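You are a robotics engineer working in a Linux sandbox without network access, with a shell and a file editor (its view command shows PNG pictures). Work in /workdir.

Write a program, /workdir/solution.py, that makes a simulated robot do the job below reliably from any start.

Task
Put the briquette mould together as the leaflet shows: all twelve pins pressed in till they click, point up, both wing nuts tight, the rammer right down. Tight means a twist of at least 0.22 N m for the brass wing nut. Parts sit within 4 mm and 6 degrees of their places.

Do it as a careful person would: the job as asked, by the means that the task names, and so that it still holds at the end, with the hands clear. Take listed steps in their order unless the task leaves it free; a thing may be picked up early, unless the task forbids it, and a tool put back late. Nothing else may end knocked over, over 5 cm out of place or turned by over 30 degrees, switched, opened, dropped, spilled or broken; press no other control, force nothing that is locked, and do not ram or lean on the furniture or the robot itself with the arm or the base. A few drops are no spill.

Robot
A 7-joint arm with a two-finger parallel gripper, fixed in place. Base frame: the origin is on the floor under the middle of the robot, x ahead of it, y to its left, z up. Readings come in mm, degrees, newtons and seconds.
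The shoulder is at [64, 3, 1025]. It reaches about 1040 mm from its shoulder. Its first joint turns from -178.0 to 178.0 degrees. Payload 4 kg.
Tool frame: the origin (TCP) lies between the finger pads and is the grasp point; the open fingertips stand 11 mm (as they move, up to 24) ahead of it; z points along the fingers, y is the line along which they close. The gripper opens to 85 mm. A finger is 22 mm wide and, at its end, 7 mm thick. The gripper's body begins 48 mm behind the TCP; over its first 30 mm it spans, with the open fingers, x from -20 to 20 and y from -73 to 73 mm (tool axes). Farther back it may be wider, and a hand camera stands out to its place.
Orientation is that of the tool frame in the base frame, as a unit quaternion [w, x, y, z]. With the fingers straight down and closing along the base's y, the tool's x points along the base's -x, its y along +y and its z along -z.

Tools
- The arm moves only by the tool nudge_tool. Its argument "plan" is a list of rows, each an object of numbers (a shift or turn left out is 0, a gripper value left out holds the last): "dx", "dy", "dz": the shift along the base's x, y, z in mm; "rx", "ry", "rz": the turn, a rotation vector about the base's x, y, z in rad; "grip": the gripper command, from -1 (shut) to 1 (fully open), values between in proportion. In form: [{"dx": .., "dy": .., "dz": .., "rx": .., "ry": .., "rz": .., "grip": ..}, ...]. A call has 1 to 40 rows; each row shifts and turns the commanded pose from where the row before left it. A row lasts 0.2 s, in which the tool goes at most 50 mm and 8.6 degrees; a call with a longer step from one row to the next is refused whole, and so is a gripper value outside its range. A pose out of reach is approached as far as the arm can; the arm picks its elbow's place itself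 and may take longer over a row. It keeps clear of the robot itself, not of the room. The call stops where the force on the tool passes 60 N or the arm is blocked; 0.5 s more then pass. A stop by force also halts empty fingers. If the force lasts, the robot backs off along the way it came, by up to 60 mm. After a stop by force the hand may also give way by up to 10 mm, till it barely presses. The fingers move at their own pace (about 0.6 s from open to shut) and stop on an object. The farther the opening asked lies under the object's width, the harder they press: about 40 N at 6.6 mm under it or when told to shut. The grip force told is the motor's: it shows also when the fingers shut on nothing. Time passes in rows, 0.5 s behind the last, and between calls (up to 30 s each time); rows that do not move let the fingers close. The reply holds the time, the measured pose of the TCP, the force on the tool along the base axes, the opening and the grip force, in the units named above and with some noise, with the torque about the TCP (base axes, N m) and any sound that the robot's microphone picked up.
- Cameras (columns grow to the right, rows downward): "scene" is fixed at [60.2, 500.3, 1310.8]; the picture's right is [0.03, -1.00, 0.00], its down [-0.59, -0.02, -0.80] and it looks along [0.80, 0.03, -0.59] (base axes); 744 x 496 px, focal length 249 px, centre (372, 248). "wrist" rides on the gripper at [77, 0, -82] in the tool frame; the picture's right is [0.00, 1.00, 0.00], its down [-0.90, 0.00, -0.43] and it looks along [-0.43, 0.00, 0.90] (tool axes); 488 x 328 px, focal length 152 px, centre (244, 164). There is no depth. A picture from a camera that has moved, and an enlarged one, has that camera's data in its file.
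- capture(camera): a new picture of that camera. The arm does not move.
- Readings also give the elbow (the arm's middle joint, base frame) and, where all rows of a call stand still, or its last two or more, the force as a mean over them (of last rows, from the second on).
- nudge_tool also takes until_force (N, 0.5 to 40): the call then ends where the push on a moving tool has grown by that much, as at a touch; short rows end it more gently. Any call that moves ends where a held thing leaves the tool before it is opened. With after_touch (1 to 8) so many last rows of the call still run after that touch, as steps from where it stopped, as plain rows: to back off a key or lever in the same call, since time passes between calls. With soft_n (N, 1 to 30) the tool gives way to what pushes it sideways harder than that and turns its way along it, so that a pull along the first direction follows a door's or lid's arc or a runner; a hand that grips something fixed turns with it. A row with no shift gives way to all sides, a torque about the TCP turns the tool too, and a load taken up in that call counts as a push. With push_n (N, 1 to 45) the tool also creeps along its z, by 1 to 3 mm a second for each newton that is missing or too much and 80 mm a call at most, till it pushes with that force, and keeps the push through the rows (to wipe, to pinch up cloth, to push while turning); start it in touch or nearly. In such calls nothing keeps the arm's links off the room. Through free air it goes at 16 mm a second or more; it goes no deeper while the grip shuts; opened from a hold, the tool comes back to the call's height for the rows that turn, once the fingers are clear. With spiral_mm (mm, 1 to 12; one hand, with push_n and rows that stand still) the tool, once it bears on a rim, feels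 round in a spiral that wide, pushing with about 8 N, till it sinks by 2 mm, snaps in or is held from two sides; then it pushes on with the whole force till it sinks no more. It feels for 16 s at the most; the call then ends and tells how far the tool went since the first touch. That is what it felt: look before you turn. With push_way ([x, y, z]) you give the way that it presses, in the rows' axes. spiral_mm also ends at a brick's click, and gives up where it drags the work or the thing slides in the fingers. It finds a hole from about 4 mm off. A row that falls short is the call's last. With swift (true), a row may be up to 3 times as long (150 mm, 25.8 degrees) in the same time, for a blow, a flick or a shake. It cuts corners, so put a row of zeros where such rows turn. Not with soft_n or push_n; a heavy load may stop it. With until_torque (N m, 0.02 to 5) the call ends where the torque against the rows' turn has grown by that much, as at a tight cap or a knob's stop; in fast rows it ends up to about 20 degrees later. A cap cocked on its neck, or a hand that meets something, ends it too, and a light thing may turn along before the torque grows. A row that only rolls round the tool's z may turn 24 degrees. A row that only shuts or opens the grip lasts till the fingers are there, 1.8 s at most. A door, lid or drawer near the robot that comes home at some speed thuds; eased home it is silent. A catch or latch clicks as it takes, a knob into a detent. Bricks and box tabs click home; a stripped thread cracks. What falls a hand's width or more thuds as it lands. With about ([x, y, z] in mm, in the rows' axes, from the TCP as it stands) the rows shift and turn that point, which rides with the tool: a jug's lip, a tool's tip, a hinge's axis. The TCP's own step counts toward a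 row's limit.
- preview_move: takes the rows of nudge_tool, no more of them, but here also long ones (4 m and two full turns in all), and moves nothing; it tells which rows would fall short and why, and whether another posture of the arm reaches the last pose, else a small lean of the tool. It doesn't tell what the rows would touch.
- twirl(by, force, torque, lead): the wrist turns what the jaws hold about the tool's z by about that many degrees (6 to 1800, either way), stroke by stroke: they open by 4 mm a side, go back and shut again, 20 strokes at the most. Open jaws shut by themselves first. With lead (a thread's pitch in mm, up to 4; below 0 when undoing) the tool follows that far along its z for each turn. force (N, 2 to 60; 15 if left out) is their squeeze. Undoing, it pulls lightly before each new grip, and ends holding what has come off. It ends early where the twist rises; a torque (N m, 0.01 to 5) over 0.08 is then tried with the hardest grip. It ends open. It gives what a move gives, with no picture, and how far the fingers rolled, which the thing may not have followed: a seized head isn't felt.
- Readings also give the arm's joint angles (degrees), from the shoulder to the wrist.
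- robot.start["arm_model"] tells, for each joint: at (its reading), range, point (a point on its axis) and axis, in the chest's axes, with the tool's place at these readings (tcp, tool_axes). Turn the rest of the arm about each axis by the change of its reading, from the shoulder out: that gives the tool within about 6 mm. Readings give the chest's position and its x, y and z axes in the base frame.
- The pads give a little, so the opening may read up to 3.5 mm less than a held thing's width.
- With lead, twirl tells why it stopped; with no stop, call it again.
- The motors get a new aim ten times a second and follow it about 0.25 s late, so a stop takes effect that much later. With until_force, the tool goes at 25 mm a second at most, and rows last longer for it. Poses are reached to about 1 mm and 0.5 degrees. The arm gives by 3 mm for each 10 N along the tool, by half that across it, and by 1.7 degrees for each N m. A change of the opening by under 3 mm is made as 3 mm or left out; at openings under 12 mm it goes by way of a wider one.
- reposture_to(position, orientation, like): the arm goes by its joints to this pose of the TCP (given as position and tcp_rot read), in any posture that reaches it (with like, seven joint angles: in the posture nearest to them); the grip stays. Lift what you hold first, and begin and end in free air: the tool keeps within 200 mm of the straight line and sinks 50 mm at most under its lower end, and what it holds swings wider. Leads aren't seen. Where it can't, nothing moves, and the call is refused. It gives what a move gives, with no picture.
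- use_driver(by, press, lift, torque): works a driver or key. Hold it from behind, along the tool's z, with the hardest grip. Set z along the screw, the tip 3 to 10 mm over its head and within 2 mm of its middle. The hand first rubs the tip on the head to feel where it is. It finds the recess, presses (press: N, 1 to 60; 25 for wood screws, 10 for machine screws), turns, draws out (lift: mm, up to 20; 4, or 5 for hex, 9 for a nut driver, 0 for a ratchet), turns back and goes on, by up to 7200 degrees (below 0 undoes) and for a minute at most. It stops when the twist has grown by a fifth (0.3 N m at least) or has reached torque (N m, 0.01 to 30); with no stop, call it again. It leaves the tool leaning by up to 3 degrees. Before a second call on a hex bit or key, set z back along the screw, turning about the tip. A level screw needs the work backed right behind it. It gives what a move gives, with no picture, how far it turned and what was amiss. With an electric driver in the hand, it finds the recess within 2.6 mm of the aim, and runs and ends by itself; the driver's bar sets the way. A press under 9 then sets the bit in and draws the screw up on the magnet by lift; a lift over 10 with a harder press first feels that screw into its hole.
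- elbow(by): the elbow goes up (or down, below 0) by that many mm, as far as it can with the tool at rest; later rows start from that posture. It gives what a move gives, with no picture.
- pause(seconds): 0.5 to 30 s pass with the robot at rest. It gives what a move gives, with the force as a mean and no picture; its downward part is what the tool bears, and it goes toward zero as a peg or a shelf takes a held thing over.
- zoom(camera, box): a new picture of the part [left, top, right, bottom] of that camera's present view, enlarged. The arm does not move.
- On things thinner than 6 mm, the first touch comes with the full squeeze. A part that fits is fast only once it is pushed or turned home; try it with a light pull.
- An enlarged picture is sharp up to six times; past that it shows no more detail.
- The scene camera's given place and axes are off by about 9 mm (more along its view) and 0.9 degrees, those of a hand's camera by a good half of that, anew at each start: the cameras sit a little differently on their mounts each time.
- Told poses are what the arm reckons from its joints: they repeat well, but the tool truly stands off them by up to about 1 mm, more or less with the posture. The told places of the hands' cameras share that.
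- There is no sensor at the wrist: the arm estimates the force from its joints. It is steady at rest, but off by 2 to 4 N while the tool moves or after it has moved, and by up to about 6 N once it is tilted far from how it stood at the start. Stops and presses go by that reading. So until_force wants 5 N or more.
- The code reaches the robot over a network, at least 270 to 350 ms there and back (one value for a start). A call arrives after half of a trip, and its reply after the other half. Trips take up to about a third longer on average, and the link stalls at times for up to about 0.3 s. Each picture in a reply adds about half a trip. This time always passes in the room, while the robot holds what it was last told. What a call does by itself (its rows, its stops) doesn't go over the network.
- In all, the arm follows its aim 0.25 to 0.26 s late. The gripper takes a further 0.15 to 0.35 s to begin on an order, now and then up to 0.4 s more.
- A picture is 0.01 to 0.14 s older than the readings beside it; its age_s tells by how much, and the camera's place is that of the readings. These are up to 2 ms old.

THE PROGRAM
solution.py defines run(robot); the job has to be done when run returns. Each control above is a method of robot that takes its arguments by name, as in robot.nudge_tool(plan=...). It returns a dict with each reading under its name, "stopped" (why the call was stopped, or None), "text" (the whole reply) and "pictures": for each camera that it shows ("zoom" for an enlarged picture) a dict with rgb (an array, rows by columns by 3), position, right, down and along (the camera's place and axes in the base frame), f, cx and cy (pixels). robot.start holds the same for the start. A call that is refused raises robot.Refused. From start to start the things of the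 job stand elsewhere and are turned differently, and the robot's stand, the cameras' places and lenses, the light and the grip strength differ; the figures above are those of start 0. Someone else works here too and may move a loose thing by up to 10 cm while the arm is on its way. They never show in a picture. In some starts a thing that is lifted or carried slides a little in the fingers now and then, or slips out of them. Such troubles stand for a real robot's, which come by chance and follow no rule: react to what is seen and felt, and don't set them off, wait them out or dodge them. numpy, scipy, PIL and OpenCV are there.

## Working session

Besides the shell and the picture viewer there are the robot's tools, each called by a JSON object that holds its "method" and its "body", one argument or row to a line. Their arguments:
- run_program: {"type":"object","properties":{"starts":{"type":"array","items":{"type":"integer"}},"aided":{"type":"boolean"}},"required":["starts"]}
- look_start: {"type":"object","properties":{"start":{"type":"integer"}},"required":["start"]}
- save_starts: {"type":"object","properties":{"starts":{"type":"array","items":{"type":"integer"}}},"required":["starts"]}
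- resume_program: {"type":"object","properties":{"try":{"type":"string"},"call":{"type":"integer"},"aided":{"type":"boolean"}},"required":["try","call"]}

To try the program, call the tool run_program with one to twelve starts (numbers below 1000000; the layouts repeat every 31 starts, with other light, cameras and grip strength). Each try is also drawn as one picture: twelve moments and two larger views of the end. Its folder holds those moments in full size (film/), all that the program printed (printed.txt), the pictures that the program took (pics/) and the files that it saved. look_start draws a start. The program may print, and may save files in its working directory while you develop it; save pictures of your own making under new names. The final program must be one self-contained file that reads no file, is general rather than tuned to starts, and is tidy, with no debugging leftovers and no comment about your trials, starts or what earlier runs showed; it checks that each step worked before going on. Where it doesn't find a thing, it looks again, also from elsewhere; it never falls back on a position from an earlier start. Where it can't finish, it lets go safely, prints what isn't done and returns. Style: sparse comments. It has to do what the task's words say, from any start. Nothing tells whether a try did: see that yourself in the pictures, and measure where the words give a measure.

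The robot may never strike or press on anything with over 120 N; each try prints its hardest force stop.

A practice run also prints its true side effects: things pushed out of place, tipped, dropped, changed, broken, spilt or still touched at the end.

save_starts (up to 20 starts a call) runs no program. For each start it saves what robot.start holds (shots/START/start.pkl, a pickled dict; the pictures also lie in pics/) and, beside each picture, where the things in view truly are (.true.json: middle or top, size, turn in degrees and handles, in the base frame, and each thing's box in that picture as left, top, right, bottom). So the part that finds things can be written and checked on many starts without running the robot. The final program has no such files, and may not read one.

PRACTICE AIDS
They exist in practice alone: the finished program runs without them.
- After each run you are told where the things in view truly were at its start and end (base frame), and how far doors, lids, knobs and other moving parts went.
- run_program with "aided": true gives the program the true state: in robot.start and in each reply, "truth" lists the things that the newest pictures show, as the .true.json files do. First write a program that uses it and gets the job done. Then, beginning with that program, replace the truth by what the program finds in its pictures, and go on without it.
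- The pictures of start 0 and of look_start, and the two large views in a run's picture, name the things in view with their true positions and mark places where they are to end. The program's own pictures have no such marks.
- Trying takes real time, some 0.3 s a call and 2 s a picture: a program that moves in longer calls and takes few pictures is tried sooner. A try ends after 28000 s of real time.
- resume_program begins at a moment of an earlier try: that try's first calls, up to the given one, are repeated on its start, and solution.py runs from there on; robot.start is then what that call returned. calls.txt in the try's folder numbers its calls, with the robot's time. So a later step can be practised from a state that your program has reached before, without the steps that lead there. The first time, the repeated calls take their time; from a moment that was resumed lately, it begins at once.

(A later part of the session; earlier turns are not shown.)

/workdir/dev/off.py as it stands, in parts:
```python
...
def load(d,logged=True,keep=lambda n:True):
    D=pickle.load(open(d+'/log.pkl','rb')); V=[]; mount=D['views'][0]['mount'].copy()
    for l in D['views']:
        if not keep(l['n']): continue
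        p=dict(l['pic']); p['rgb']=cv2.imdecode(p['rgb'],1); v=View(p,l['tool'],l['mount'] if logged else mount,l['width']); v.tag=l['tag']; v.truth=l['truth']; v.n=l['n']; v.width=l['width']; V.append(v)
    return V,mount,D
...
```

{"method": "run_program", "body": {
  "starts": [30,22,23,53,79]
}}

```text
start 30: the program ran to its end; ended at 1681 s after 759 calls; force stops 0; side effects: none; picture: runs/044_start30/film.png
truly, at the start (base frame, mm): briquette lifter middle [655.0, 154.0, 767.0], turned -62.0 degrees; mould barrel middle [923.0, 170.0, 784.0], turned -31.0 degrees; coal rammer middle [517.0, 609.0, 805.0], turned 51.0 degrees; core pin middle [286.0, 527.0, 789.0], turned -45.0 degrees; core pin middle [317.0, 496.0, 789.0], turned -45.0 degrees; core pin middle [348.0, 465.0, 789.0], turned -45.0 degrees; core pin middle [380.0, 434.0, 789.0], turned -45.0 degrees; core pin middle [322.0, 562.0, 789.0], turned -45.0 degrees; core pin middle [353.0, 531.0, 789.0], turned -45.0 degrees; core pin middle [384.0, 500.0, 789.0], turned -45.0 degrees; core pin middle [415.0, 469.0, 789.0], turned -45.0 degrees; core pin middle [357.0, 598.0, 789.0], turned -45.0 degrees; core pin middle [388.0, 567.0, 789.0], turned -45.0 degrees; core pin middle [419.0, 535.0, 789.0], turned -45.0 degrees; core pin middle [450.0, 504.0, 789.0], turned -45.0 degrees; brass wing nut middle [794.0, 41.0, 755.0], turned 132.0 degrees
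truly, at the end (base frame, mm): briquette lifter middle [538.0, 354.0, 787.0], turned -45.0 degrees; mould barrel middle [538.0, 354.0, 809.0], turned -46.0 degrees; coal rammer middle [538.0, 353.0, 830.0], turned 45.0 degrees; core pin middle [552.0, 320.0, 793.0], turned -47.0 degrees; core pin middle [552.0, 387.0, 793.0], turned -43.0 degrees; core pin middle [523.0, 354.0, 793.0], turned -45.0 degrees; core pin middle [553.0, 354.0, 793.0], turned -45.0 degrees; core pin middle [524.0, 320.0, 794.0], turned -37.0 degrees; core pin middle [524.0, 388.0, 793.0], turned -47.0 degrees; core pin middle [538.0, 339.0, 794.0], turned -46.0 degrees; core pin middle [538.0, 369.0, 793.0], turned -46.0 degrees; core pin middle [504.0, 340.0, 794.0], turned -52.0 degrees; core pin middle [504.0, 368.0, 793.0], turned -38.0 degrees; core pin middle [571.0, 340.0, 793.0], turned -42.0 degrees; core pin middle [572.0, 368.0, 794.0], turned -48.0 degrees; brass wing nut middle [594.0, 297.0, 858.0], turned 82.0 degrees
Trying again: the pin 6 slipped from the fingers.
Trying again: the pin 10 slipped from the fingers.
Trying again: the lifter slipped from the fingers.
Trying again: the nut 1 slipped from the fingers.
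Trying again: the nut 1 slipped from the fingers.
The mould is assembled.

start 22: the program ran to its end; ended at 1273 s after 595 calls; force stops 0; side effects: none; picture: runs/044_start22/film.png
truly, at the start (base frame, mm): briquette lifter middle [618.0, 130.0, 767.0], turned -58.0 degrees; mould barrel middle [849.0, 177.0, 784.0], turned -45.0 degrees; coal rammer middle [473.0, 573.0, 805.0], turned -66.0 degrees; core pin middle [251.0, 491.0, 789.0], turned -45.0 degrees; core pin middle [282.0, 460.0, 789.0], turned -45.0 degrees; core pin middle [313.0, 429.0, 789.0], turned -45.0 degrees; core pin middle [344.0, 398.0, 789.0], turned -45.0 degrees; core pin middle [286.0, 527.0, 789.0], turned -45.0 degrees; core pin middle [317.0, 496.0, 789.0], turned -45.0 degrees; core pin middle [349.0, 465.0, 789.0], turned -45.0 degrees; core pin middle [380.0, 433.0, 789.0], turned -45.0 degrees; core pin middle [322.0, 562.0, 789.0], turned -45.0 degrees; core pin middle [353.0, 531.0, 789.0], turned -45.0 degrees; core pin middle [384.0, 500.0, 789.0], turned -45.0 degrees; core pin middle [415.0, 469.0, 789.0], turned -45.0 degrees; brass wing nut middle [694.0, -21.0, 755.0], turned -69.0 degrees
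truly, at the end (base frame, mm): briquette lifter middle [502.0, 318.0, 787.0], turned -45.0 degrees; mould barrel middle [503.0, 318.0, 809.0], turned -45.0 degrees; coal rammer middle [502.0, 317.0, 830.0], turned -45.0 degrees; core pin middle [516.0, 284.0, 793.0], turned -46.0 degrees; core pin middle [516.0, 352.0, 793.0], turned -44.0 degrees; core pin middle [487.0, 318.0, 793.0], turned -45.0 degrees; core pin middle [517.0, 318.0, 793.0], turned -45.0 degrees; core pin middle [488.0, 284.0, 794.0], turned -40.0 degrees; core pin middle [488.0, 352.0, 793.0], turned -47.0 degrees; core pin middle [502.0, 303.0, 793.0], turned -45.0 degrees; core pin middle [502.0, 333.0, 793.0], turned -46.0 degrees; core pin middle [469.0, 304.0, 794.0], turned -48.0 degrees; core pin middle [469.0, 332.0, 793.0], turned -42.0 degrees; core pin middle [536.0, 304.0, 794.0], turned -43.0 degrees; core pin middle [536.0, 332.0, 793.0], turned -48.0 degrees; brass wing nut middle [446.0, 375.0, 858.0], turned -118.0 degrees
The mould is assembled.

start 23: the program ran to its end; ended at 1796 s after 766 calls; force stops 0; side effects: none; picture: runs/044_start23/film.png
truly, at the start (base frame, mm): briquette lifter middle [725.0, 237.0, 767.0], turned -45.0 degrees; mould barrel middle [919.0, 247.0, 784.0], turned -45.0 degrees; coal rammer middle [566.0, 686.0, 805.0], turned 148.0 degrees; core pin middle [322.0, 562.0, 789.0], turned -45.0 degrees; core pin middle [353.0, 531.0, 789.0], turned -45.0 degrees; core pin middle [384.0, 500.0, 789.0], turned -45.0 degrees; core pin middle [415.0, 469.0, 789.0], turned -45.0 degrees; core pin middle [357.0, 598.0, 789.0], turned -45.0 degrees; core pin middle [388.0, 566.0, 789.0], turned -45.0 degrees;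 core pin middle [419.0, 535.0, 789.0], turned -45.0 degrees; core pin middle [450.0, 504.0, 789.0], turned -45.0 degrees; core pin middle [392.0, 633.0, 789.0], turned -45.0 degrees; core pin middle [424.0, 602.0, 789.0], turned -45.0 degrees; core pin middle [455.0, 571.0, 789.0], turned -45.0 degrees; core pin middle [486.0, 540.0, 789.0], turned -45.0 degrees; brass wing nut middle [756.0, 139.0, 755.0], turned 0.0 degrees
truly, at the end (base frame, mm): briquette lifter middle [573.0, 388.0, 787.0], turned -45.0 degrees; mould barrel middle [574.0, 388.0, 809.0], turned -46.0 degrees; coal rammer middle [573.0, 389.0, 830.0], turned 136.0 degrees; core pin middle [587.0, 355.0, 794.0], turned -51.0 degrees; core pin middle [587.0, 423.0, 793.0], turned -42.0 degrees; core pin middle [558.0, 389.0, 794.0], turned -45.0 degrees; core pin middle [588.0, 389.0, 793.0], turned -44.0 degrees; core pin middle [559.0, 355.0, 794.0], turned -41.0 degrees; core pin middle [607.0, 375.0, 793.0], turned -41.0 degrees; core pin middle [573.0, 374.0, 793.0], turned -46.0 degrees; core pin middle [573.0, 404.0, 793.0], turned -45.0 degrees; core pin middle [539.0, 403.0, 793.0], turned -126.0 degrees; core pin middle [559.0, 423.0, 793.0], turned -78.0 degrees; core pin middle [607.0, 403.0, 794.0], turned -49.0 degrees; brass wing nut middle [517.0, 446.0, 858.0], turned -130.0 degrees; brass wing nut middle [630.0, 332.0, 858.0], turned 88.0 degrees
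Trying again: the pin 11 slipped from the fingers.
The mould is assembled.

start 53: the program ran to its end; ended at 1448 s after 654 calls; force stops 0; side effects: none; picture: runs/044_start53/film.png
truly, at the start (base frame, mm): briquette lifter middle [618.0, 130.0, 767.0], turned -58.0 degrees; mould barrel middle [848.0, 177.0, 784.0], turned -45.0 degrees; coal rammer middle [473.0, 574.0, 805.0], turned -66.0 degrees; core pin middle [251.0, 492.0, 789.0], turned -45.0 degrees; core pin middle [282.0, 460.0, 789.0], turned -45.0 degrees; core pin middle [313.0, 429.0, 789.0], turned -45.0 degrees; core pin middle [344.0, 398.0, 789.0], turned -45.0 degrees; core pin middle [286.0, 527.0, 789.0], turned -45.0 degrees; core pin middle [317.0, 496.0, 789.0], turned -45.0 degrees; core pin middle [348.0, 465.0, 789.0], turned -45.0 degrees; core pin middle [380.0, 434.0, 789.0], turned -45.0 degrees; core pin middle [322.0, 562.0, 789.0], turned -45.0 degrees; core pin middle [353.0, 531.0, 789.0], turned -45.0 degrees; core pin middle [384.0, 500.0, 789.0], turned -45.0 degrees; core pin middle [415.0, 469.0, 789.0], turned -45.0 degrees; brass wing nut middle [694.0, -20.0, 755.0], turned -69.0 degrees
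truly, at the end (base frame, mm): briquette lifter middle [502.0, 319.0, 787.0], turned -45.0 degrees; mould barrel middle [503.0, 320.0, 809.0], turned -46.0 degrees; coal rammer middle [501.0, 319.0, 830.0], turned -45.0 degrees; core pin middle [516.0, 286.0, 793.0], turned -47.0 degrees; core pin middle [516.0, 353.0, 794.0], turned -43.0 degrees; core pin middle [487.0, 320.0, 793.0], turned -45.0 degrees; core pin middle [517.0, 319.0, 793.0], turned -45.0 degrees; core pin middle [488.0, 286.0, 793.0], turned -37.0 degrees; core pin middle [488.0, 353.0, 793.0], turned -46.0 degrees; core pin middle [502.0, 304.0, 793.0], turned -45.0 degrees; core pin middle [502.0, 335.0, 793.0], turned -46.0 degrees; core pin middle [468.0, 306.0, 793.0], turned -49.0 degrees; core pin middle [469.0, 334.0, 793.0], turned -43.0 degrees; core pin middle [536.0, 305.0, 793.0], turned -43.0 degrees; core pin middle [536.0, 333.0, 793.0], turned -48.0 degrees; brass wing nut middle [446.0, 376.0, 858.0], turned -153.0 degrees
Trying again: the barrel slipped from the fingers.
Trying again: the nut 0 slipped from the fingers.
The mould is assembled.

start 79: the program ran to its end; ended at 1632 s after 716 calls; force stops 0; side effects: none; picture: runs/044_start79/film.png
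truly, at the start (base frame, mm): briquette lifter middle [643.0, 233.0, 767.0], turned -135.0 degrees; mould barrel middle [837.0, 181.0, 784.0], turned 35.0 degrees; coal rammer middle [458.0, 618.0, 805.0], turned 168.0 degrees; core pin middle [216.0, 527.0, 789.0], turned -45.0 degrees; core pin middle [247.0, 496.0, 789.0], turned -45.0 degrees; core pin middle [278.0, 465.0, 789.0], turned -45.0 degrees; core pin middle [309.0, 433.0, 789.0], turned -45.0 degrees; core pin middle [251.0, 562.0, 789.0], turned -45.0 degrees; core pin middle [282.0, 531.0, 789.0], turned -45.0 degrees; core pin middle [313.0, 500.0, 789.0], turned -45.0 degrees; core pin middle [344.0, 469.0, 789.0], turned -45.0 degrees; core pin middle [286.0, 598.0, 789.0], turned -45.0 degrees; core pin middle [317.0, 566.0, 789.0], turned -45.0 degrees; core pin middle [349.0, 535.0, 789.0], turned -45.0 degrees; core pin middle [380.0, 504.0, 789.0], turned -45.0 degrees; brass wing nut middle [600.0, 42.0, 743.0], turned 5.0 degrees
truly, at the end (base frame, mm): briquette lifter middle [467.0, 354.0, 787.0], turned 135.0 degrees; mould barrel middle [467.0, 355.0, 809.0], turned -45.0 degrees; coal rammer middle [467.0, 354.0, 830.0], turned 135.0 degrees; core pin middle [481.0, 320.0, 793.0], turned -46.0 degrees; core pin middle [481.0, 387.0, 793.0], turned -43.0 degrees; core pin middle [452.0, 354.0, 794.0], turned -45.0 degrees; core pin middle [482.0, 354.0, 793.0], turned -45.0 degrees; core pin middle [453.0, 320.0, 793.0], turned -40.0 degrees; core pin middle [453.0, 387.0, 793.0], turned -47.0 degrees; core pin middle [501.0, 368.0, 793.0], turned -48.0 degrees; core pin middle [467.0, 369.0, 793.0], turned -46.0 degrees; core pin middle [433.0, 340.0, 794.0], turned -49.0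 degrees; core pin middle [433.0, 368.0, 793.0], turned -43.0 degrees; core pin middle [501.0, 340.0, 793.0], turned -43.0 degrees; core pin middle [467.0, 338.0, 794.0], turned -45.0 degrees; brass wing nut middle [411.0, 410.0, 858.0], turned 71.0 degrees
Trying again: the pin 10 slipped from the fingers.
Trying again: the barrel slipped from the fingers.
Trying again: the nut 0 slipped from the fingers.
Trying again: the nut 1 slipped from the fingers.
The mould is assembled.
```

```bash
cd /workdir && for s in 30 22 23 53 79; do echo "== $s"; awk '/checkpoint 8/{p=1} /checkpoint 10/{p=0} p' runs/044_start$s/notes.txt | grep "\] stud\|\] pull\|\] base\|DROP\|SNAG" | cut -c1-130; done
```

```text
== 30
[339 715] base [0.1 0.5 0. ] 0.85
[358 768] base [ 0.1 -0.1  0. ] 0.85
[377 815] base [ 0. -0. -0.] 0.85
[391 854] base [-0.2  0.2  0. ] 0.86
[393 857] stud [0. 0. 0.] -5.54 [-0.3, -0.3, 0.7] 16.8
[395 863] pull True [-0.4, -2.8, -1.3] 16.8
[470 1026] base [0.2 0.  0. ] 0.85
[489 1074] base [ 0.1  0.1 -0. ] 0.85
[501 1105] DROP nut 1 [634.9 248.4 846.4] stopped in row 8: the held thing left the tool; the commanded pose is now the measured o
[502 1106] SNAG the nut 1 slipped from the fingers
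[505 1111] base [ 0.  -0.1  0. ] 0.85
[526 1163] base [ 0.   0.2 -0. ] 0.85
[548 1226] base [-0.1 -0.1  0. ] 0.85
[561 1260] DROP nut 1 [638.2 167.1 806.8] stopped in row 23: the held thing left the tool; the commanded pose is now the measured 
[562 1261] SNAG the nut 1 slipped from the fingers
[567 1284] base [0.  0.1 0. ] 0.85
[583 1324] base [ 0.5 -0.7  0.1] 0.89
[585 1327] stud [0. 0. 0.] -5.84 [1.0, 0.0, -0.3] 16.8
[587 1333] pull True [0.2, -0.9, -3.8] 16.8
== 22
[270 558] base [0.1 0.5 0. ] 0.85
[289 606] base [-0.  -0.1 -0. ] 0.85
[308 653] base [ 0.2 -0.1  0. ] 0.84
[321 688] base [-0.3  0.3  0. ] 0.85
[323 692] stud [0. 0. 0.] -6.21 [-1.0, -1.1, 3.4] 16.7
[325 698] pull True [-2.5, -1.5, -0.5] 16.7
[401 866] base [0.3 0.2 0. ] 0.86
[421 917] base [-0.2  0.  -0. ] 0.85
[434 950] base [ 1.  -0.7  0.1] 0.87
[436 954] stud [0. 0. 0.] -5.95 [-1.9, -0.7, 3.7] 16.7
[438 960] pull True [0.8, -1.9, 2.5] 16.7
== 23
[300 640] base [-0.   0.3 -0. ] 0.85
[319 692] base [-0.1 -0.1  0. ] 0.86
[339 747] base [0.1 0.  0. ] 0.85
[358 795] base [-0.7 -0.2 -0.1] 0.84
[360 799] stud [0. 0. 0.] -2.64 [-1.0, 0.0, 4.6] 16.7
[362 805] pull True [-0.3, 0.9, 0.8] 16.7
[435 974] base [ 0.5 -0.2  0.1] 0.85
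[451 1016] base [-0.2  0.6  0. ] 0.86
[467 1064] base [ 0.2 -0.5 -0. ] 0.86
[483 1111] base [-0.3 -0.1  0. ] 0.85
[499 1158] base [0.1 0.2 0. ] 0.86
[515 1205] base [-0.   0.2  0. ] 0.85
[531 1254] base [-0.1 -0.1 -0. ] 0.85
[550 1309] base [-0. -0. -0.] 0.86
[569 1360] base [ 0.2 -0.1  0. ] 0.84
[602 1448] base [ 0.4 -0.8  0.2] 0.97
[604 1452] stud [0. 0. 0.] -5.25 [0.2, 1.8, 2.1] 16.7
[606 1458] pull True [-1.0, 1.1, 0.0] 16.7
== 53
[278 592] base [ 0.2  0.4 -0. ] 0.85
[297 641] base [-0.2  0.1 -0. ] 0.85
[316 688] base [ 0.3  0.  -0. ] 0.85
[331 729] DROP nut 0 [589.4 165.8 825.7] stopped in row 3: the held thing left the tool; the commanded pose is now the measured on
[332 731] SNAG the nut 0 slipped from the fingers
[335 737] base [-0.3  0.1  0. ] 0.85
[350 776] base [ 0.3 -0.3 -0. ] 0.85
[352 780] stud [0. 0. 0.] -5.57 [1.5, 1.3, -2.0] 16.8
[354 786] pull True [1.2, 0.4, -3.5] 16.8
[423 939] base [-0.  -0.2  0.1] 0.85
[443 994] base [ 0.3  0.5 -0. ] 0.85
[459 1040] base [ 0.3 -0.9  0.2] 0.89
[461 1043] stud [0. 0. 0.] -1.07 [1.0, 0.9, -1.6] 16.8
[463 1050] pull False [-0.4, 1.4, -0.4] 16.8
[466 1059] stud [1.3 0.  0. ] -0.97 [-0.6, 0.5, -0.8] 16.8
[469 1063] stud [0.7 1.1 0. ] -0.87 [0.8, 0.5, 0.3] 16.8
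[472 1068] stud [-0.7  1.1  0. ] -1.17 [0.4, 0.6, -2.3] 16.8
[475 1072] stud [-1.3  0.   0. ] -6.47 [3.0, 0.6, 0.0] 16.8
[477 1078] pull True [-2.7, -1.4, -1.1] 16.8
== 79
[298 641] base [-0.2  0.2  0.1] 0.83
[317 696] base [-0.1 -0.4  0. ] 0.83
[336 744] base [-0.1 -0.  -0. ] 0.83
[347 774] DROP nut 0 [555.9 199.1 796.1] stopped in row 4: the held thing left the tool; the commanded pose is now the measured on
[348 776] SNAG the nut 0 slipped from the fingers
[351 782] base [0.3 0.2 0. ] 0.83
[366 826] base [-0.4 -0.1 -0.1] 0.81
[368 830] stud [0. 0. 0.] 0.13 [1.0, -3.2, 1.6] 16.8
[370 837] pull False [0.5, -1.3, -1.1] 16.8
[373 846] stud [1.3 0.  0. ] 0.23 [0.2, -2.3, 0.2] 16.8
[376 850] stud [0.7 1.1 0. ] -0.17 [2.1, -0.7, 2.2] 16.8
[379 854] stud [-0.7  1.1  0. ] 0.03 [1.8, 0.1, 0.4] 16.8
[382 859] stud [-1.3  0.   0. ] -0.67 [-0.6, -1.9, -1.6] 16.8
[385 863] stud [-0.7 -1.1  0. ] -0.07 [0.7, -3.3, 1.3] 16.8
[388 868] stud [ 0.7 -1.1  0. ] 0.13 [0.9, -3.3, 2.5] 16.8
[391 872] stud [2.6 0.  0. ] -0.27 [1.4, -2.2, 2.8] 16.8
[394 876] stud [2.2 1.3 0. ] -0.17 [-1.7, -1.6, 2.5] 16.8
[397 880] stud [1.3 2.2 0. ] 0.03 [-2.4, 0.5, 1.3] 16.8
[400 885] stud [0.  2.6 0. ] -0.17 [-0.3, -0.1, 1.7] 16.8
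[403 889] stud [-1.3  2.2  0. ] -0.27 [0.7, -1.4, 2.3] 16.8
[406 893] stud [-2.2  1.3  0. ] -0.17 [0.8, -1.3, 2.9] 16.8
[409 898] stud [-2.6  0.   0. ] -5.47 [-0.3, -1.3, 2.5] 16.8
[411 904] pull True [0.5, -2.0, 2.0] 16.8
[487 1084] base [0.5 0.1 0.1] 0.84
[510 1163] base [-0.1 -0.2 -0. ] 0.84
[522 1195] DROP nut 1 [564.1 239.7 868.1] stopped in row 7: the held thing left the tool; the commanded pose is now the measured o
[523 1196] SNAG the nut 1 slipped from the fingers
[526 1201] base [-0.1  0.3  0. ] 0.84
[548 1261] base [-0.1 -0.2 -0. ] 0.84
[561 1298] base [ 1.  -0.5  0. ] 0.91
[563 1302] stud [0. 0. 0.] -6.54 [-0.8, -1.8, 1.6] 16.8
[565 1308] pull True [0.3, -3.7, -0.2] 16.8
```

View /workdir/runs/044_start23/film.png

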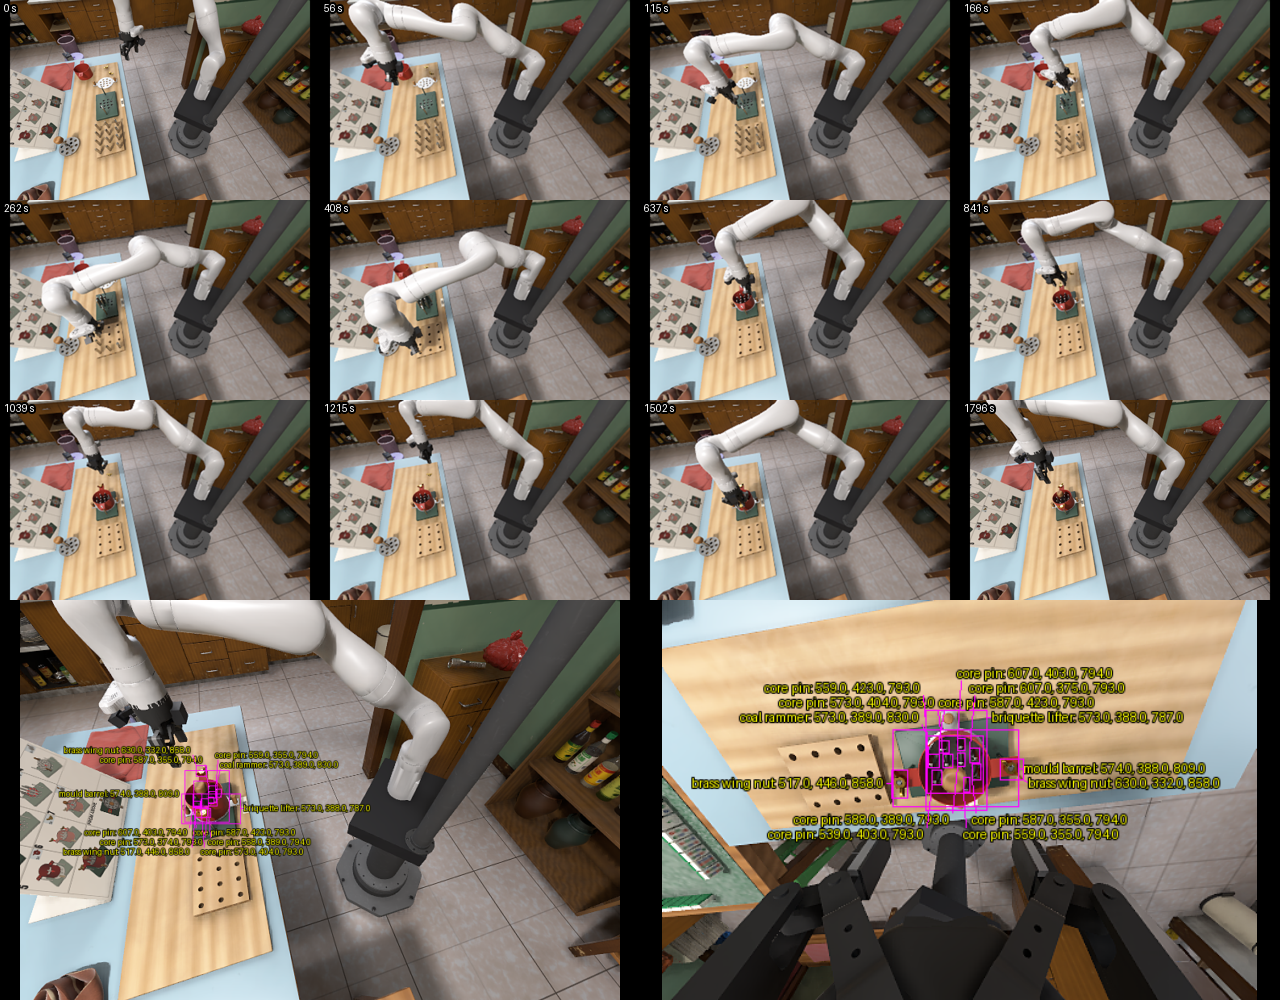

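```bash
cd /workdir && grep "\] in \|\] home\|DROP\|SNAG" runs/044_start23/notes.txt | cut -c1-120; awk '/checkpoint 9/{p=1} /checkpoint 10/{p=0} p' runs/044_start23/notes.txt | grep -v "on stud" | cut -c1-200
```

```text
[41 96] in 0 -0.4 snap [1.9, 2.7, -5.2]
[53 121] in 1 1.1 snap [1.5, 2.1, -2.3]
[65 145] in 2 -0.1 snap [2.2, 2.9, -5.8]
[77 172] in 3 0.5 snap [2.4, 2.4, -5.9]
[89 196] in 5 0.3 snap [-0.2, 1.6, -5.0]
[101 221] in 6 -1.2 snap [0.0, 0.8, 2.7]
[113 247] in 4 0.4 snap [1.2, 1.2, -4.1]
[125 274] in 7 -0.1 snap [1.6, 3.9, -4.1]
[134 293] DROP pin 11 [518.2 349.6 864.3] stopped in row 21: the held thing left the tool; the commanded pose is now the
[135 294] SNAG the pin 11 slipped from the fingers
[159 341] in 11 0.98 snap [-0.1, 5.8, -3.2]
[171 366] in 8 -0.2 snap [1.3, 1.0, -4.1]
[183 393] in 10 4.2  [0.5, 3.7, 1.3]
[196 419] in 9 4.4  [2.3, 3.2, 3.2]
[433 971] == checkpoint 9
[435 974] base [ 0.5 -0.2  0.1] 0.85
[441 988] nut nut 1 [753.  138.  756.6] 0.66 ('[296.5 -43.2 -10.3] y43.9 l89.5', array([0.2, 1. , 0. ])) []
[441 988] upright (41, np.float64(-6.2), 60, 30) -3.33
[443 997] check nut 1 [-0.3  0.4  0.  -0.  -0.   0. ] 0.49
[445 1002] take nut 1 [ 0.3  0.  -0.4 -0.2 -0.1 -0.1] tilt 60.42 width 41.2 0.0 [4.1, 4.3, 0.8] []
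[449 1014] unwound 480 [7.3, 24.1, 0.4, 75.7, -0.3, 80.5, 0.5]
[451 1016] base [-0.2  0.6  0. ] 0.86
[457 1031] nut nut 1 [753.4 138.2 756.4] 0.58 ('[283.  -40.2  -9.3] y98.2 l97.3', array([ 0.3,  0.9, -0.1])) []
[463 1048] nut nut 1 [755.2 154.9 756.4] 0.69 ('[283.1 -39.6  -9.6] y99.2 l88.6', array([0.3, 0.9, 0. ])) []
[463 1048] upright None inf
[463 1048] flat (10, np.float64(-8.1), 14, 15) -7.13
[465 1060] check nut 1 [-0.1 -0.4 -0.   0.  -0.  -0.3] 0.2
[467 1064] base [ 0.2 -0.5 -0. ] 0.86
[473 1079] nut nut 1 [755.6 155.  757.3] 0.61 ('[282.6 -40.4  -9.2] y99.4 l93.6', array([ 0.2,  1. , -0.1])) []
[479 1096] nut nut 1 [754.9 154.5 757.3] 0.74 ('[282.5 -39.1 -10.1] y99.1 l89.6', array([0.3, 0.9, 0. ])) []
[479 1096] upright None inf
[479 1096] flat (10, np.float64(-8.1), 19, 18) -6.98
[481 1107] check nut 1 [ 0.4 -0.6 -0.   0.   0.  -0.4] 0.24
[483 1111] base [-0.3 -0.1  0. ] 0.85
[489 1126] nut nut 1 [755.6 155.2 756.5] 0.62 ('[282.7 -39.7  -9.5] y98.7 l97.1', array([ 0.3,  0.9, -0.1])) []
[495 1142] nut nut 1 [755.3 154.9 756.5] 0.74 ('[282.6 -38.7  -9.8] y98.7 l89.6', array([0.3, 0.9, 0. ])) []
[495 1142] upright None inf
[495 1142] flat (10, np.float64(-6.8), 6, 5) -6.0
[497 1154] check nut 1 [ 0.1 -0.4 -0.   0.   0.  -0.3] 0.25
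[499 1158] base [0.1 0.2 0. ] 0.86
[505 1172] nut nut 1 [755.7 155.3 756.8] 0.6 ('[282.8 -40.1  -9.5] y98.9 l91.9', array([ 0.2,  1. , -0. ])) []
[511 1189] nut nut 1 [755.1 154.5 756.8] 0.76 ('[282.9 -39.2 -10.4] y99.5 l89.1', array([0.3, 0.9, 0. ])) []
[511 1189] upright None inf
[511 1189] flat (10, np.float64(-6.8), 18, 17) -5.73
[513 1201] check nut 1 [ 0.3 -0.4 -0.   0.   0.  -0.1] 0.23
[515 1205] base [-0.   0.2  0. ] 0.85
[521 1220] nut nut 1 [755.7 155.1 756.3] 0.59 ('[282.6 -40.4  -8.6] y99.1 l93.6', array([ 0.2,  1. , -0.1])) []
[527 1237] nut nut 1 [754.8 154.8 756.3] 0.7 ('[282.6 -39.3  -9.4] y98.5 l89.2', array([0.3, 0.9, 0. ])) []
[527 1237] upright None inf
[527 1237] flat (10, np.float64(-8.1), 29, 26) -6.43
[529 1249] check nut 1 [-0.1 -0.4 -0.   0.   0.  -0.4] 0.23
[531 1254] base [-0.1 -0.1 -0. ] 0.85
[537 1268] nut nut 1 [755.4 155.2 757.3] 0.65 ('[283.1 -40.1  -9.2] y99.0 l94.3', array([ 0.2,  1. , -0.1])) []
[537 1268] upright None inf
[537 1268] flat (10, np.float64(-8.1), 14, 16) -5.62
[539 1282] check nut 1 [ 0.1 -0.2 -0.   0.   0.  -0.1] 0.42
[541 1287] take nut 1 [-0.1  0.3  0.2 -0.1  0.1  0.4] tilt 13.6 width 9.53 10.5 [1.7, 2.3, 1.8] []
[543 1289] held nut 1 [0. 0. 0. 0. 0. 0.] 0.0 [745.4 160.3 778.7] y54.1 l94.4 []
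[546 1300] set nut 1 10.5 []
[550 1309] base [-0. -0. -0.] 0.86
[556 1324] nut nut 1 [660.9 233.8 754.1] 0.71 ('[172.5 -36.2 -10.1] y-10.8 l90.7', array([ 0.4,  0.9, -0. ])) []
[556 1324] upright (10, np.float64(-8.1), 62, 36) -5.25
[558 1331] check nut 1 [-0.5 -0.  -0.   0.   0.  -0.3] 0.95
[560 1336] take nut 1 [ 0.2  0.6  1.1 -0.1 -0.1  0.2] tilt 61.63 width 9.53 10.5 [2.7, 2.2, 0.9] []
[562 1338] held nut 1 [ 0.8  1.3 -1.5  5.  -1.2  2.2] 0.89 [670.5 242.9 776.5] y-55.0 l94.6 []
[565 1351] set nut 1 10.5 []
[569 1360] base [ 0.2 -0.1  0. ] 0.84
[575 1374] nut nut 1 [660.4 234.3 756.4] 0.59 ('[170.6 -48.1 -18.8] y121.5 l0.4', array([0., 0., 1.])) []
[581 1392] nut nut 1 [660.9 234.1 756.4] 0.6 ('[170.  -48.4 -18.9] y121.9 l1.0', array([ 0., -0.,  1.])) []
[589 1410] nut nut 1 [660.1 234.1 753.4] 0.62 ('[170.2 -48.6 -18.3] y122.4 l0.9', array([0., 0., 1.])) []
[595 1428] nut nut 1 [660.4 233.9 753.4] 0.65 ('[170.5 -48.5 -19.6] y121.3 l0.8', array([-0., -0.,  1.])) []
[597 1434] check nut 1 [-0.3  0.2 -0.  -0.  -0.  -0.1] 0.87
[599 1439] take nut 1 [ 0.2  0.1  0.2  0.4 -0.1  0.2] tilt 0.0 width 16.6 16.7 [0.4, 1.1, 2.9] []
[602 1448] base [ 0.4 -0.8  0.2] 0.97
[604 1452] stud [0. 0. 0.] -5.25 [0.2, 1.8, 2.1] 16.7
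[606 1458] pull True [-1.0, 1.1, 0.0] 16.7
```

```bash
cd /workdir && awk '/^\[183 /{p=1} /checkpoint 5/{p=0} p' runs/044_start23/notes.txt | cut -c1-170 | head -30; ls runs/044_start23/pics | grep png | tail -150 | tr '\n' ' '; cat /tmp/sheet.py
```

```text
[183 393] in 10 4.2  [0.5, 3.7, 1.3]
[184 394] push snap [ 0.2 -0.3 -0.1  0.2 -0.1 -0.1] [ 15.6 -37.7  65.7] [-0.6, 1.7, -4.3]
[185 396] push  [ 1.   1.6 -0.3  0.4 -0.3 -0.1] [ 14.9 -35.9  64.7] [1.7, 2.2, 2.8]
[189 403] pin pin 9 [ 0.4  0.1 -0. ] 0.05 0.93 tilt 6
[194 414] base [ 0.7 -0.3  0. ] 0.97
[196 419] in 9 4.4  [2.3, 3.2, 3.2]
[197 421] push snap [ 0.6  0.  -0.2  0.5 -0.3  0.1] [-16.1 -39.8  64.8] [1.7, 2.5, 3.8]
[198 423] push  [ 0.5  0.1 -0.2  0.5 -0.3  0.1] [-16.3 -39.8  64.8] [0.7, 1.7, 3.4]
[200 426] == checkpoint 4
[202 428] base [-0.5  0.1 -0. ] 1.0
[208 439] locate lifter [724.6 235.7 746.6] y135.0 l0.0 [724.8 236.1 748.2] y135.1 l0.0 0.86 []
[208 439] grasp [ 0.  74.3 38.6] -165.0 0.0
[210 445] check lifter [-0.2 -0.3 -0.  -0.   0.  -0.1] 0.41
[212 450] take lifter [-0.2 -0.  -0.2 -0.1  0.  -0.2] tilt 0.0 width 15 15.9 [1.8, 3.0, 2.7] []
[214 451] held lifter [-0.5  0.3 -1.9 -0.7  0.5  0.2] 0.6 [724.3 236.5 768.7] y135.2 l0.7 []
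[216 458] held lifter [ 0.2  0.1 -0.1  0.2  0.3  0.5] 0.65 [573.5 387.9 856.3] y135.6 l0.3 []
[217 458] base [-0.1 -0.7  0.1] 0.95
[219 464] slip on lifter 10 -0.13 [-1.0, 1.7, 0.8] []
[225 474] seat lifter [-0.4 -0.2  3.  -0.   0.  -0.5] 0.63 []
300_zoom.png 307_zoom.png 309_zoom.png 312_zoom.png 314_zoom.png 316_zoom.png 320_zoom.png 322_zoom.png 323_zoom.png 326_zoom.png 333_zoom.png 335_zoom.png 337_zoom.png 346_zoom.png 348_zoom.png 350_zoom.png 352_zoom.png 354_zoom.png 359_zoom.png 366_zoom.png 368_zoom.png 370_zoom.png 372_zoom.png 375_zoom.png 379_zoom.png 387_zoom.png 389_zoom.png 392_zoom.png 394_zoom.png 396_zoom.png 398_zoom.png 400_zoom.png 402_zoom.png 407_zoom.png 415_zoom.png 421_zoom.png 427_zoom.png 434_zoom.png 440_zoom.png 446_zoom.png 453_zoom.png 459_zoom.png 465_zoom.png 472_zoom.png 478_zoom.png 484_zoom.png 488_zoom.png 490_zoom.png 493_zoom.png 495_zoom.png 497_zoom.png 505_zoom.png 507_zoom.png 509_zoom.png 511_zoom.png 514_zoom.png 516_zoom.png 518_zoom.png 520_zoom.png 522_zoom.png 524_zoom.png 526_zoom.png 528_zoom.png 530_zoom.png 532_zoom.png 535_zoom.png 537_zoom.png 539_zoom.png 541_zoom.png 543_zoom.png 545_zoom.png 547_zoom.png 549_zoom.png 551_zoom.png 554_zoom.png 556_zoom.png 558_zoom.png 560_zoom.png 562_zoom.png 564_zoom.png 566_zoom.png 568_zoom.png 570_zoom.png 572_zoom.png 574_zoom.png 577_zoom.png 579_zoom.png 581_zoom.png 583_zoom.png 585_zoom.png 587_zoom.png 589_zoom.png 591_zoom.png 593_zoom.png 595_zoom.png 598_zoom.png 602_zoom.png 609_zoom.png 611_zoom.png 613_zoom.png 615_zoom.png 617_zoom.png 621_zoom.png 629_zoom.png 631_zoom.png 633_zoom.png 635_zoom.png 637_zoom.png 639_zoom.png 641_zoom.png 643_zoom.png 645_zoom.png 647_zoom.png 649_zoom.png 651_zoom.png 654_zoom.png 656_zoom.png 658_zoom.png 663_zoom.png 670_zoom.png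 676_zoom.png 682_zoom.png 689_zoom.png 695_zoom.png 701_zoom.png 707_zoom.png 713_zoom.png 719_zoom.png 726_zoom.png 732_zoom.png 738_zoom.png 742_zoom.png 745_zoom.png 751_zoom.png 762_zoom.png 766_zoom.png 769_zoom.png 775_zoom.png 787_zoom.png 790_zoom.png 793_zoom.png 802_zoom.png 805_zoom.png 807_zoom.png 809_zoom.png 811_zoom.png 816_zoom.png 820_zoom.png 822_zoom.png 823_zoom.png import cv2,glob,sys,numpy as np,os
def sheet(run,lo,hi,cols=8,w=200,out='/tmp/a.png',every=1):
    fs=sorted((int(os.path.basename(f).split('_')[0]),f) for f in glob.glob(f'runs/{run}/pics/*.png'))
    fs=[f for f in fs if lo<=f[0]<=hi][::every]; h=w*2//3; ims=[]
    for n,f in fs:
        im=cv2.resize(cv2.imread(f),(w,h),interpolation=cv2.INTER_AREA); cv2.putText(im,str(n),(3,14),0,0.5,(255,0,0),2); ims.append(im)
    ims+=[ims[0]*0]*(-len(ims)%cols)
    cv2.imwrite(out,np.vstack([np.hstack(ims[i:i+cols]) for i in range(0,len(ims),cols)])); print(len(fs))
if __name__=='__main__': sheet(sys.argv[1],*map(int,sys.argv[2:]))
```

```bash
cd /workdir && python - <<'E'
import pickle,cv2,numpy as np
L=pickle.load(open('runs/044_start23/log.pkl','rb'))['views']
ims=[]
for n in (202,443,465,481,497,513,529,539):
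    v=[x for x in L if x['n']==n][0]
    im=cv2.imdecode(v['pic']['rgb'],1)[:,:,::-1].copy(); im=cv2.resize(im,(400,268)); cv2.putText(im,str(n),(3,14),0,0.5,(255,0,0),2); ims.append(im)
cv2.imwrite('/tmp/a.png',np.vstack([np.hstack(ims[:4]),np.hstack(ims[4:])]))
E
```

```text
(no output)
```

View /tmp/a.png

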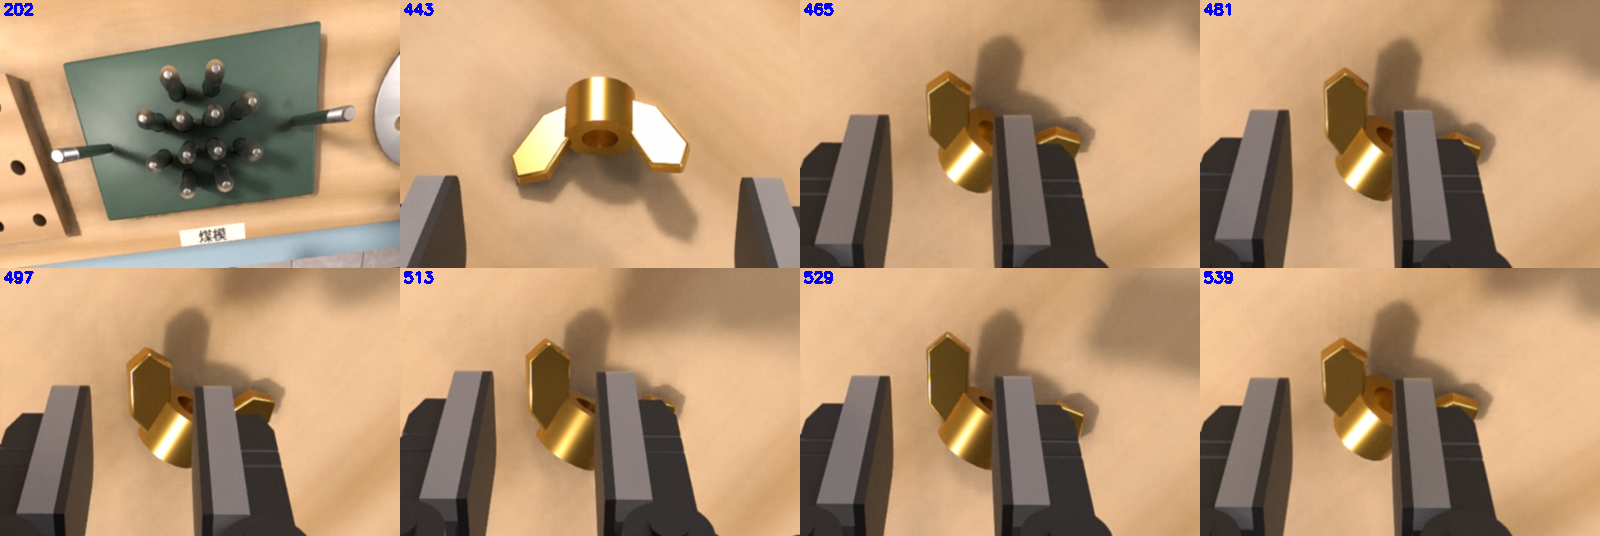

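```bash
cd /workdir && sed -n '/^def fit(/,/^def calibrate/p' src/b_view.py; cat runs/0[34]*/notes.txt | grep "\] check " | awk '{s=$NF; if (s<0.35) print}' | cut -c1-110 | tail -40
```

```text
def fit(views, shape, T0, prior=RESTING, spans=(5, 3, 1.5, 1)):
    """The pose near T0 at which the shape's edges lie on the pictures', and the share of them that do."""
    x = np.zeros(6)
    for span in spans:
        found = [find_edges(v, shape, moved(T0, x), span) for v in views]
        weights = np.concatenate([f[3] for f in found])
        if len(weights) < 12:
            return T0, 0.0

        def errors(y):
            T = moved(T0, y)
            return np.concatenate([edge_errors(v, f, T) for v, f in zip(views, found)])
        x = descend(errors, weights, prior, x, 1.2 * span)
    close = max(0.45, 0.7 / min(v.scale(T0[:3, 3]) for v in views))
    return moved(T0, x), float((weights * (abs(errors(x)) < close)).mean())


def best_of(fits):
    return max(fits, key=lambda found: found[1], default=(None, 0.0))


def fit_held(view, shape, tool, held):
    """Like fit, for a part that had the pose held in the tool's frame. If it matches badly there, slides are tried."""
    def from_there(slide):
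        return fit([view], shape, tool @ slide @ held, (5, 5, 3, 5, 5, 10), (8, 5, 3, 1.5, 1))
    first = from_there(np.eye(4))
    if first[1] > 0.6:
        return first
    slides = [shift(x, 0, z) @ turn(0, pitch, roll) for x, z in ((0, 2), (0, 8), (-6, 2), (6, 2))
              for pitch in (0, -7, 7) for roll in (0, -5, 5, -10, 10)]
    other = best_of(map(from_there, slides))
    return other if other[1] > first[1] + 0.15 else first


def edge_field(rgb, valid, tint):
    """Edge directions as complex numbers of length up to 1; without a tint their angle is doubled."""
    rgb = cv2.GaussianBlur(rgb, (0, 0), 0.8)
    image = tint(rgb)[..., None] if tint else rgb
    gy, gx = np.gradient(image, axis=(0, 1))
    if tint:
        field = -(gx + 1j * gy)[..., 0]
        field /= abs(field) + 0.012
    else:
        field = ((gx + 1j * gy) ** 2).sum(2) / (rgb.sum(2) + 90) ** 2
        field /= abs(field) + 0.012 ** 2
    return field * ndimage.binary_erosion(valid, iterations=3)


def peaks(score, apart, count):
    top = np.argwhere((score == ndimage.maximum_filter(score, apart)) & (score > 0))
    return [tuple(k) for k in top[np.argsort(-score[tuple(top.T)])[:count]]]


def correlate(field, at, out):
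    """How well edges with the directions out, at the complex offsets at, match the field about each of its cells."""
    r = int(abs(at).max()) + 2
    kernel = np.zeros((2 * r + 1, 2 * r + 1), complex)
    np.add.at(kernel, (np.rint(at.imag + r).astype(int), np.rint(at.real + r).astype(int)), out / len(at))
    return sum(cv2.filter2D(part(field).astype(np.float32), -1, part(kernel).astype(np.float32), borderType=cv2.BORDER_CONSTANT)
               for part in (np.real, np.imag))


def search(views, shape, centre, half, step=2.0, count=3, apart=40):
    """Likely poses, best first and with their scores, of a part that stands at the height of centre."""
    plans = [v.plan(shift(*centre + shape.level * UP), half, step) for v in views]
    field, P = np.mean([edge_field(rgb, valid, shape.tint) for rgb, valid, _ in plans], 0), plans[0][2]
    flat = (abs(shape.P[:, 2] - shape.level) < 1) & (shape.kind < shape.NEAR)
    at, out = shape.P[flat] @ [1, 1j, 0] / step, shape.out[flat] @ [1, 1j, 0]
    yaws = np.arange(0, shape.period, 5.0)
    scores = [correlate(field, at * w, (out * w) ** (1 if shape.tint else 2)) for w in np.exp(1j * np.radians(yaws))]
    best, which = np.max(scores, 0), np.argmax(scores, 0)
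    return [(stand(P[k] - shape.level * UP, yaws[which[k]]), float(best[k])) for k in peaks(best, int(apart / step), count)]


class Patch:
    """Finds a solid, however it lies, by the outline of its colour.

    colour(view, near) masks it, areas bound it in mm2, widths narrow the fit and lies are the (tip, roll) to start from."""

    def __init__(self, solid, middle, colour, areas, widths, lies):
        self.solid, self.middle, self.colour, self.areas, self.widths, self.lies = solid, middle, colour, areas, widths, lies

    def outline(self, view, near):
        """The patch nearest to that place, and the points of its outline."""
        scale, aim, mask = view.scale(near), view.project(near), self.colour(view, near)
        joined = ndimage.label(ndimage.binary_dilation(mask, iterations=int(scale) + 1))[0] * mask
        big = [k for k in range(1, joined.max() + 1) if self.areas[0] < (joined == k).sum() / scale ** 2 < self.areas[1]]
        if not big:
            return None
        mask = joined == min(big, key=lambda k: norm(np.array(ndimage.center_of_mass(joined == k))[::-1] - aim))
        size = 2 * int(1.2 * scale) + 1
        mask = cv2.morphologyEx(mask.astype(np.uint8), cv2.MORPH_CLOSE, cv2.getStructuringElement(cv2.MORPH_ELLIPSE, (size, size)))
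        mask = ndimage.binary_fill_holes(mask).astype(np.uint8)
        edge = np.concatenate(cv2.findContours(mask, cv2.RETR_EXTERNAL, cv2.CHAIN_APPROX_NONE)[0])[:, 0]
        edge = edge[cv2.erode(view.free, np.ones((5, 5)), borderValue=0)[edge[:, 1], edge[:, 0]] > 0]
        return (mask, edge[::len(edge) // 130 + 1].astype(float)) if len(edge) > 30 else None

    def hulls(self, view, T):
        return [cv2.convexHull(view.project(apply(T, P)).astype(np.float32))[:, 0] for P in self.solid.pieces]

    def errors(self, view, edge, T):
        distances = []
        for hull in self.hulls(view, T):
            side = np.roll(hull, -1, 0) - hull
            n = side[:, ::-1] * [1, -1] / (norm(side, axis=1)[:, None] + 1e-9)
            distances.append((edge @ n.T - (hull * n).sum(1)).max(1))
        return (np.min(distances, 0) + 0.5) / view.scale(T[:3, 3])

    def overlap(self, view, mask, T):
        drawn = np.zeros_like(mask)
        for hull in self.hulls(view, T):
            cv2.fillConvexPoly(drawn, np.clip(hull, -9e3, 9e3).astype(np.int32), 1)
        drawn[view.free == 0] = 0
        return np.count_nonzero(drawn & mask) / max(np.count_nonzero(drawn | mask), 1)

    def match(self, seen, T0):
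        middle, x = T0 @ shift(*self.middle), np.zeros(6)

        def errors(y):
            T = moved(middle, y) @ shift(*-self.middle)
            return np.concatenate([self.errors(v, edge, T) for v, (_, edge) in seen])
        for width in self.widths:
            x = descend(errors, 1.0, (30, 30, 30, 60, 60, 60), x, width, 3)
        return moved(middle, x) @ shift(*-self.middle)

    def fit(self, views, seen, near):
        A, rhs = 1e-4 * np.eye(3), 1e-4 * np.asarray(near)
        for v, (mask, _) in seen:
            ray = v.on_plane(ndimage.center_of_mass(mask)[::-1], near[2]) - v.eye
            across = np.eye(3) - np.outer(ray, ray) / (ray @ ray)
            A, rhs = A + across, rhs + across @ v.eye
        middle = np.linalg.solve(A, rhs)
        guesses = [stand(middle, yaw) @ turn(x=tip) @ turn(z=roll) @ shift(*-self.middle)
                   for yaw in range(0, 360, 20) for tip, roll in self.lies]
        guesses.sort(key=lambda T: -sum(self.overlap(v, mask, T) for v, (mask, _) in seen))
        return best_of(fit(views, self.solid, self.match(seen, T), (5, 5, 5, 20, 20, 20), (2, 1.5, 1, 0.7)) for T in guesses[:7])

    def find(self, views, near):
        """The pose of the solid that the views show near that place, and the share of its edges that match."""
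        seen, best = [(v, o) for v in views if (o := self.outline(v, near))], (None, 0.0)
        for some in [seen] + [seen[:k] + seen[k + 1:] for k in range(len(seen))]:
            if len(some) > 1 and best[1] < 0.7:
                best = best_of([best, self.fit(views, some, near)])
        return best


def calibrate(views, shape, T0, mount):
[423 947] check nut 1 [ 0.  0. -0.  0.  0.  0.] 0.0
[194 408] check lifter [-0.1 -0.1 -0.   0.   0.  -0.4] 0.02
[403 905] check nut 1 [ 0.6 -0.2 -0.   0.   0.   0.3] 0.31
[442 1009] check nut 1 [ 0.  0.  0. -0.  0. -0.] 0.01
[215 442] check lifter [ 0.  -0.1  0.  -0.   0.   0.2] 0.03
[357 865] check nut 1 [-0.1  0.2 -0.  -0.  -0.   0.1] 0.32
[203 411] check pin 1 [-0.  -0.   0.  -0.  -0.   0.1] 0.01
[806 1658] check pin 0 [-0.1 -0.  -0.  -0.  -0.  -0. ] 0.13
[896 1853] check pin 3 [-0.1 -0.1  0.  -0.  -0.  -0.3] 0.19
[225 458] check lifter [-0.  -0.3 -0.   0.   0.  -0.4] 0.05
[280 582] check barrel [-0.  -0.1 -0.   0.  -0.   0. ] 0.04
[339 718] check nut 0 [0. 0. 0. 0. 0. 0.] 0.0
[464 1034] check nut 1 [-0.  0. -0.  0. -0. -0.] 0.0
[472 1057] check nut 1 [ 0.1  0.1 -0.   0.  -0.   0. ] 0.27
[678 1517] check rammer [-0.1  0.1  0.  -0.  -0.  -0. ] 0.05
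[187 401] check pin 0 [ 0.  0. -0. -0. -0. -0.] 0.13
[344 741] check lifter [ 0.  -0.   0.   0.  -0.   0.1] 0.01
[397 863] check barrel [-0.  0.  0. -0. -0.  0.] 0.01
[433 954] check nut 0 [0. 0. 0. 0. 0. 0.] 0.0
[602 1410] check nut 1 [ 0.  0. -0. -0.  0. -0.] 0.0
[857 1987] check rammer [ 0.  -0.1 -0.   0.   0.  -0. ] 0.02
[226 450] check lifter [-0.1 -0.   0.  -0.  -0.   0.1] 0.07
[245 508] check lifter [-0.1 -0.1 -0.   0.   0.   0. ] 0.05
[329 735] check lifter [ 0.1  0.   0.   0.   0.  -0.2] 0.06
[465 1060] check nut 1 [-0.1 -0.4 -0.   0.  -0.  -0.3] 0.2
[481 1107] check nut 1 [ 0.4 -0.6 -0.   0.   0.  -0.4] 0.24
[497 1154] check nut 1 [ 0.1 -0.4 -0.   0.   0.  -0.3] 0.25
[513 1201] check nut 1 [ 0.3 -0.4 -0.   0.   0.  -0.1] 0.23
[529 1249] check nut 1 [-0.1 -0.4 -0.   0.   0.  -0.4] 0.23
```

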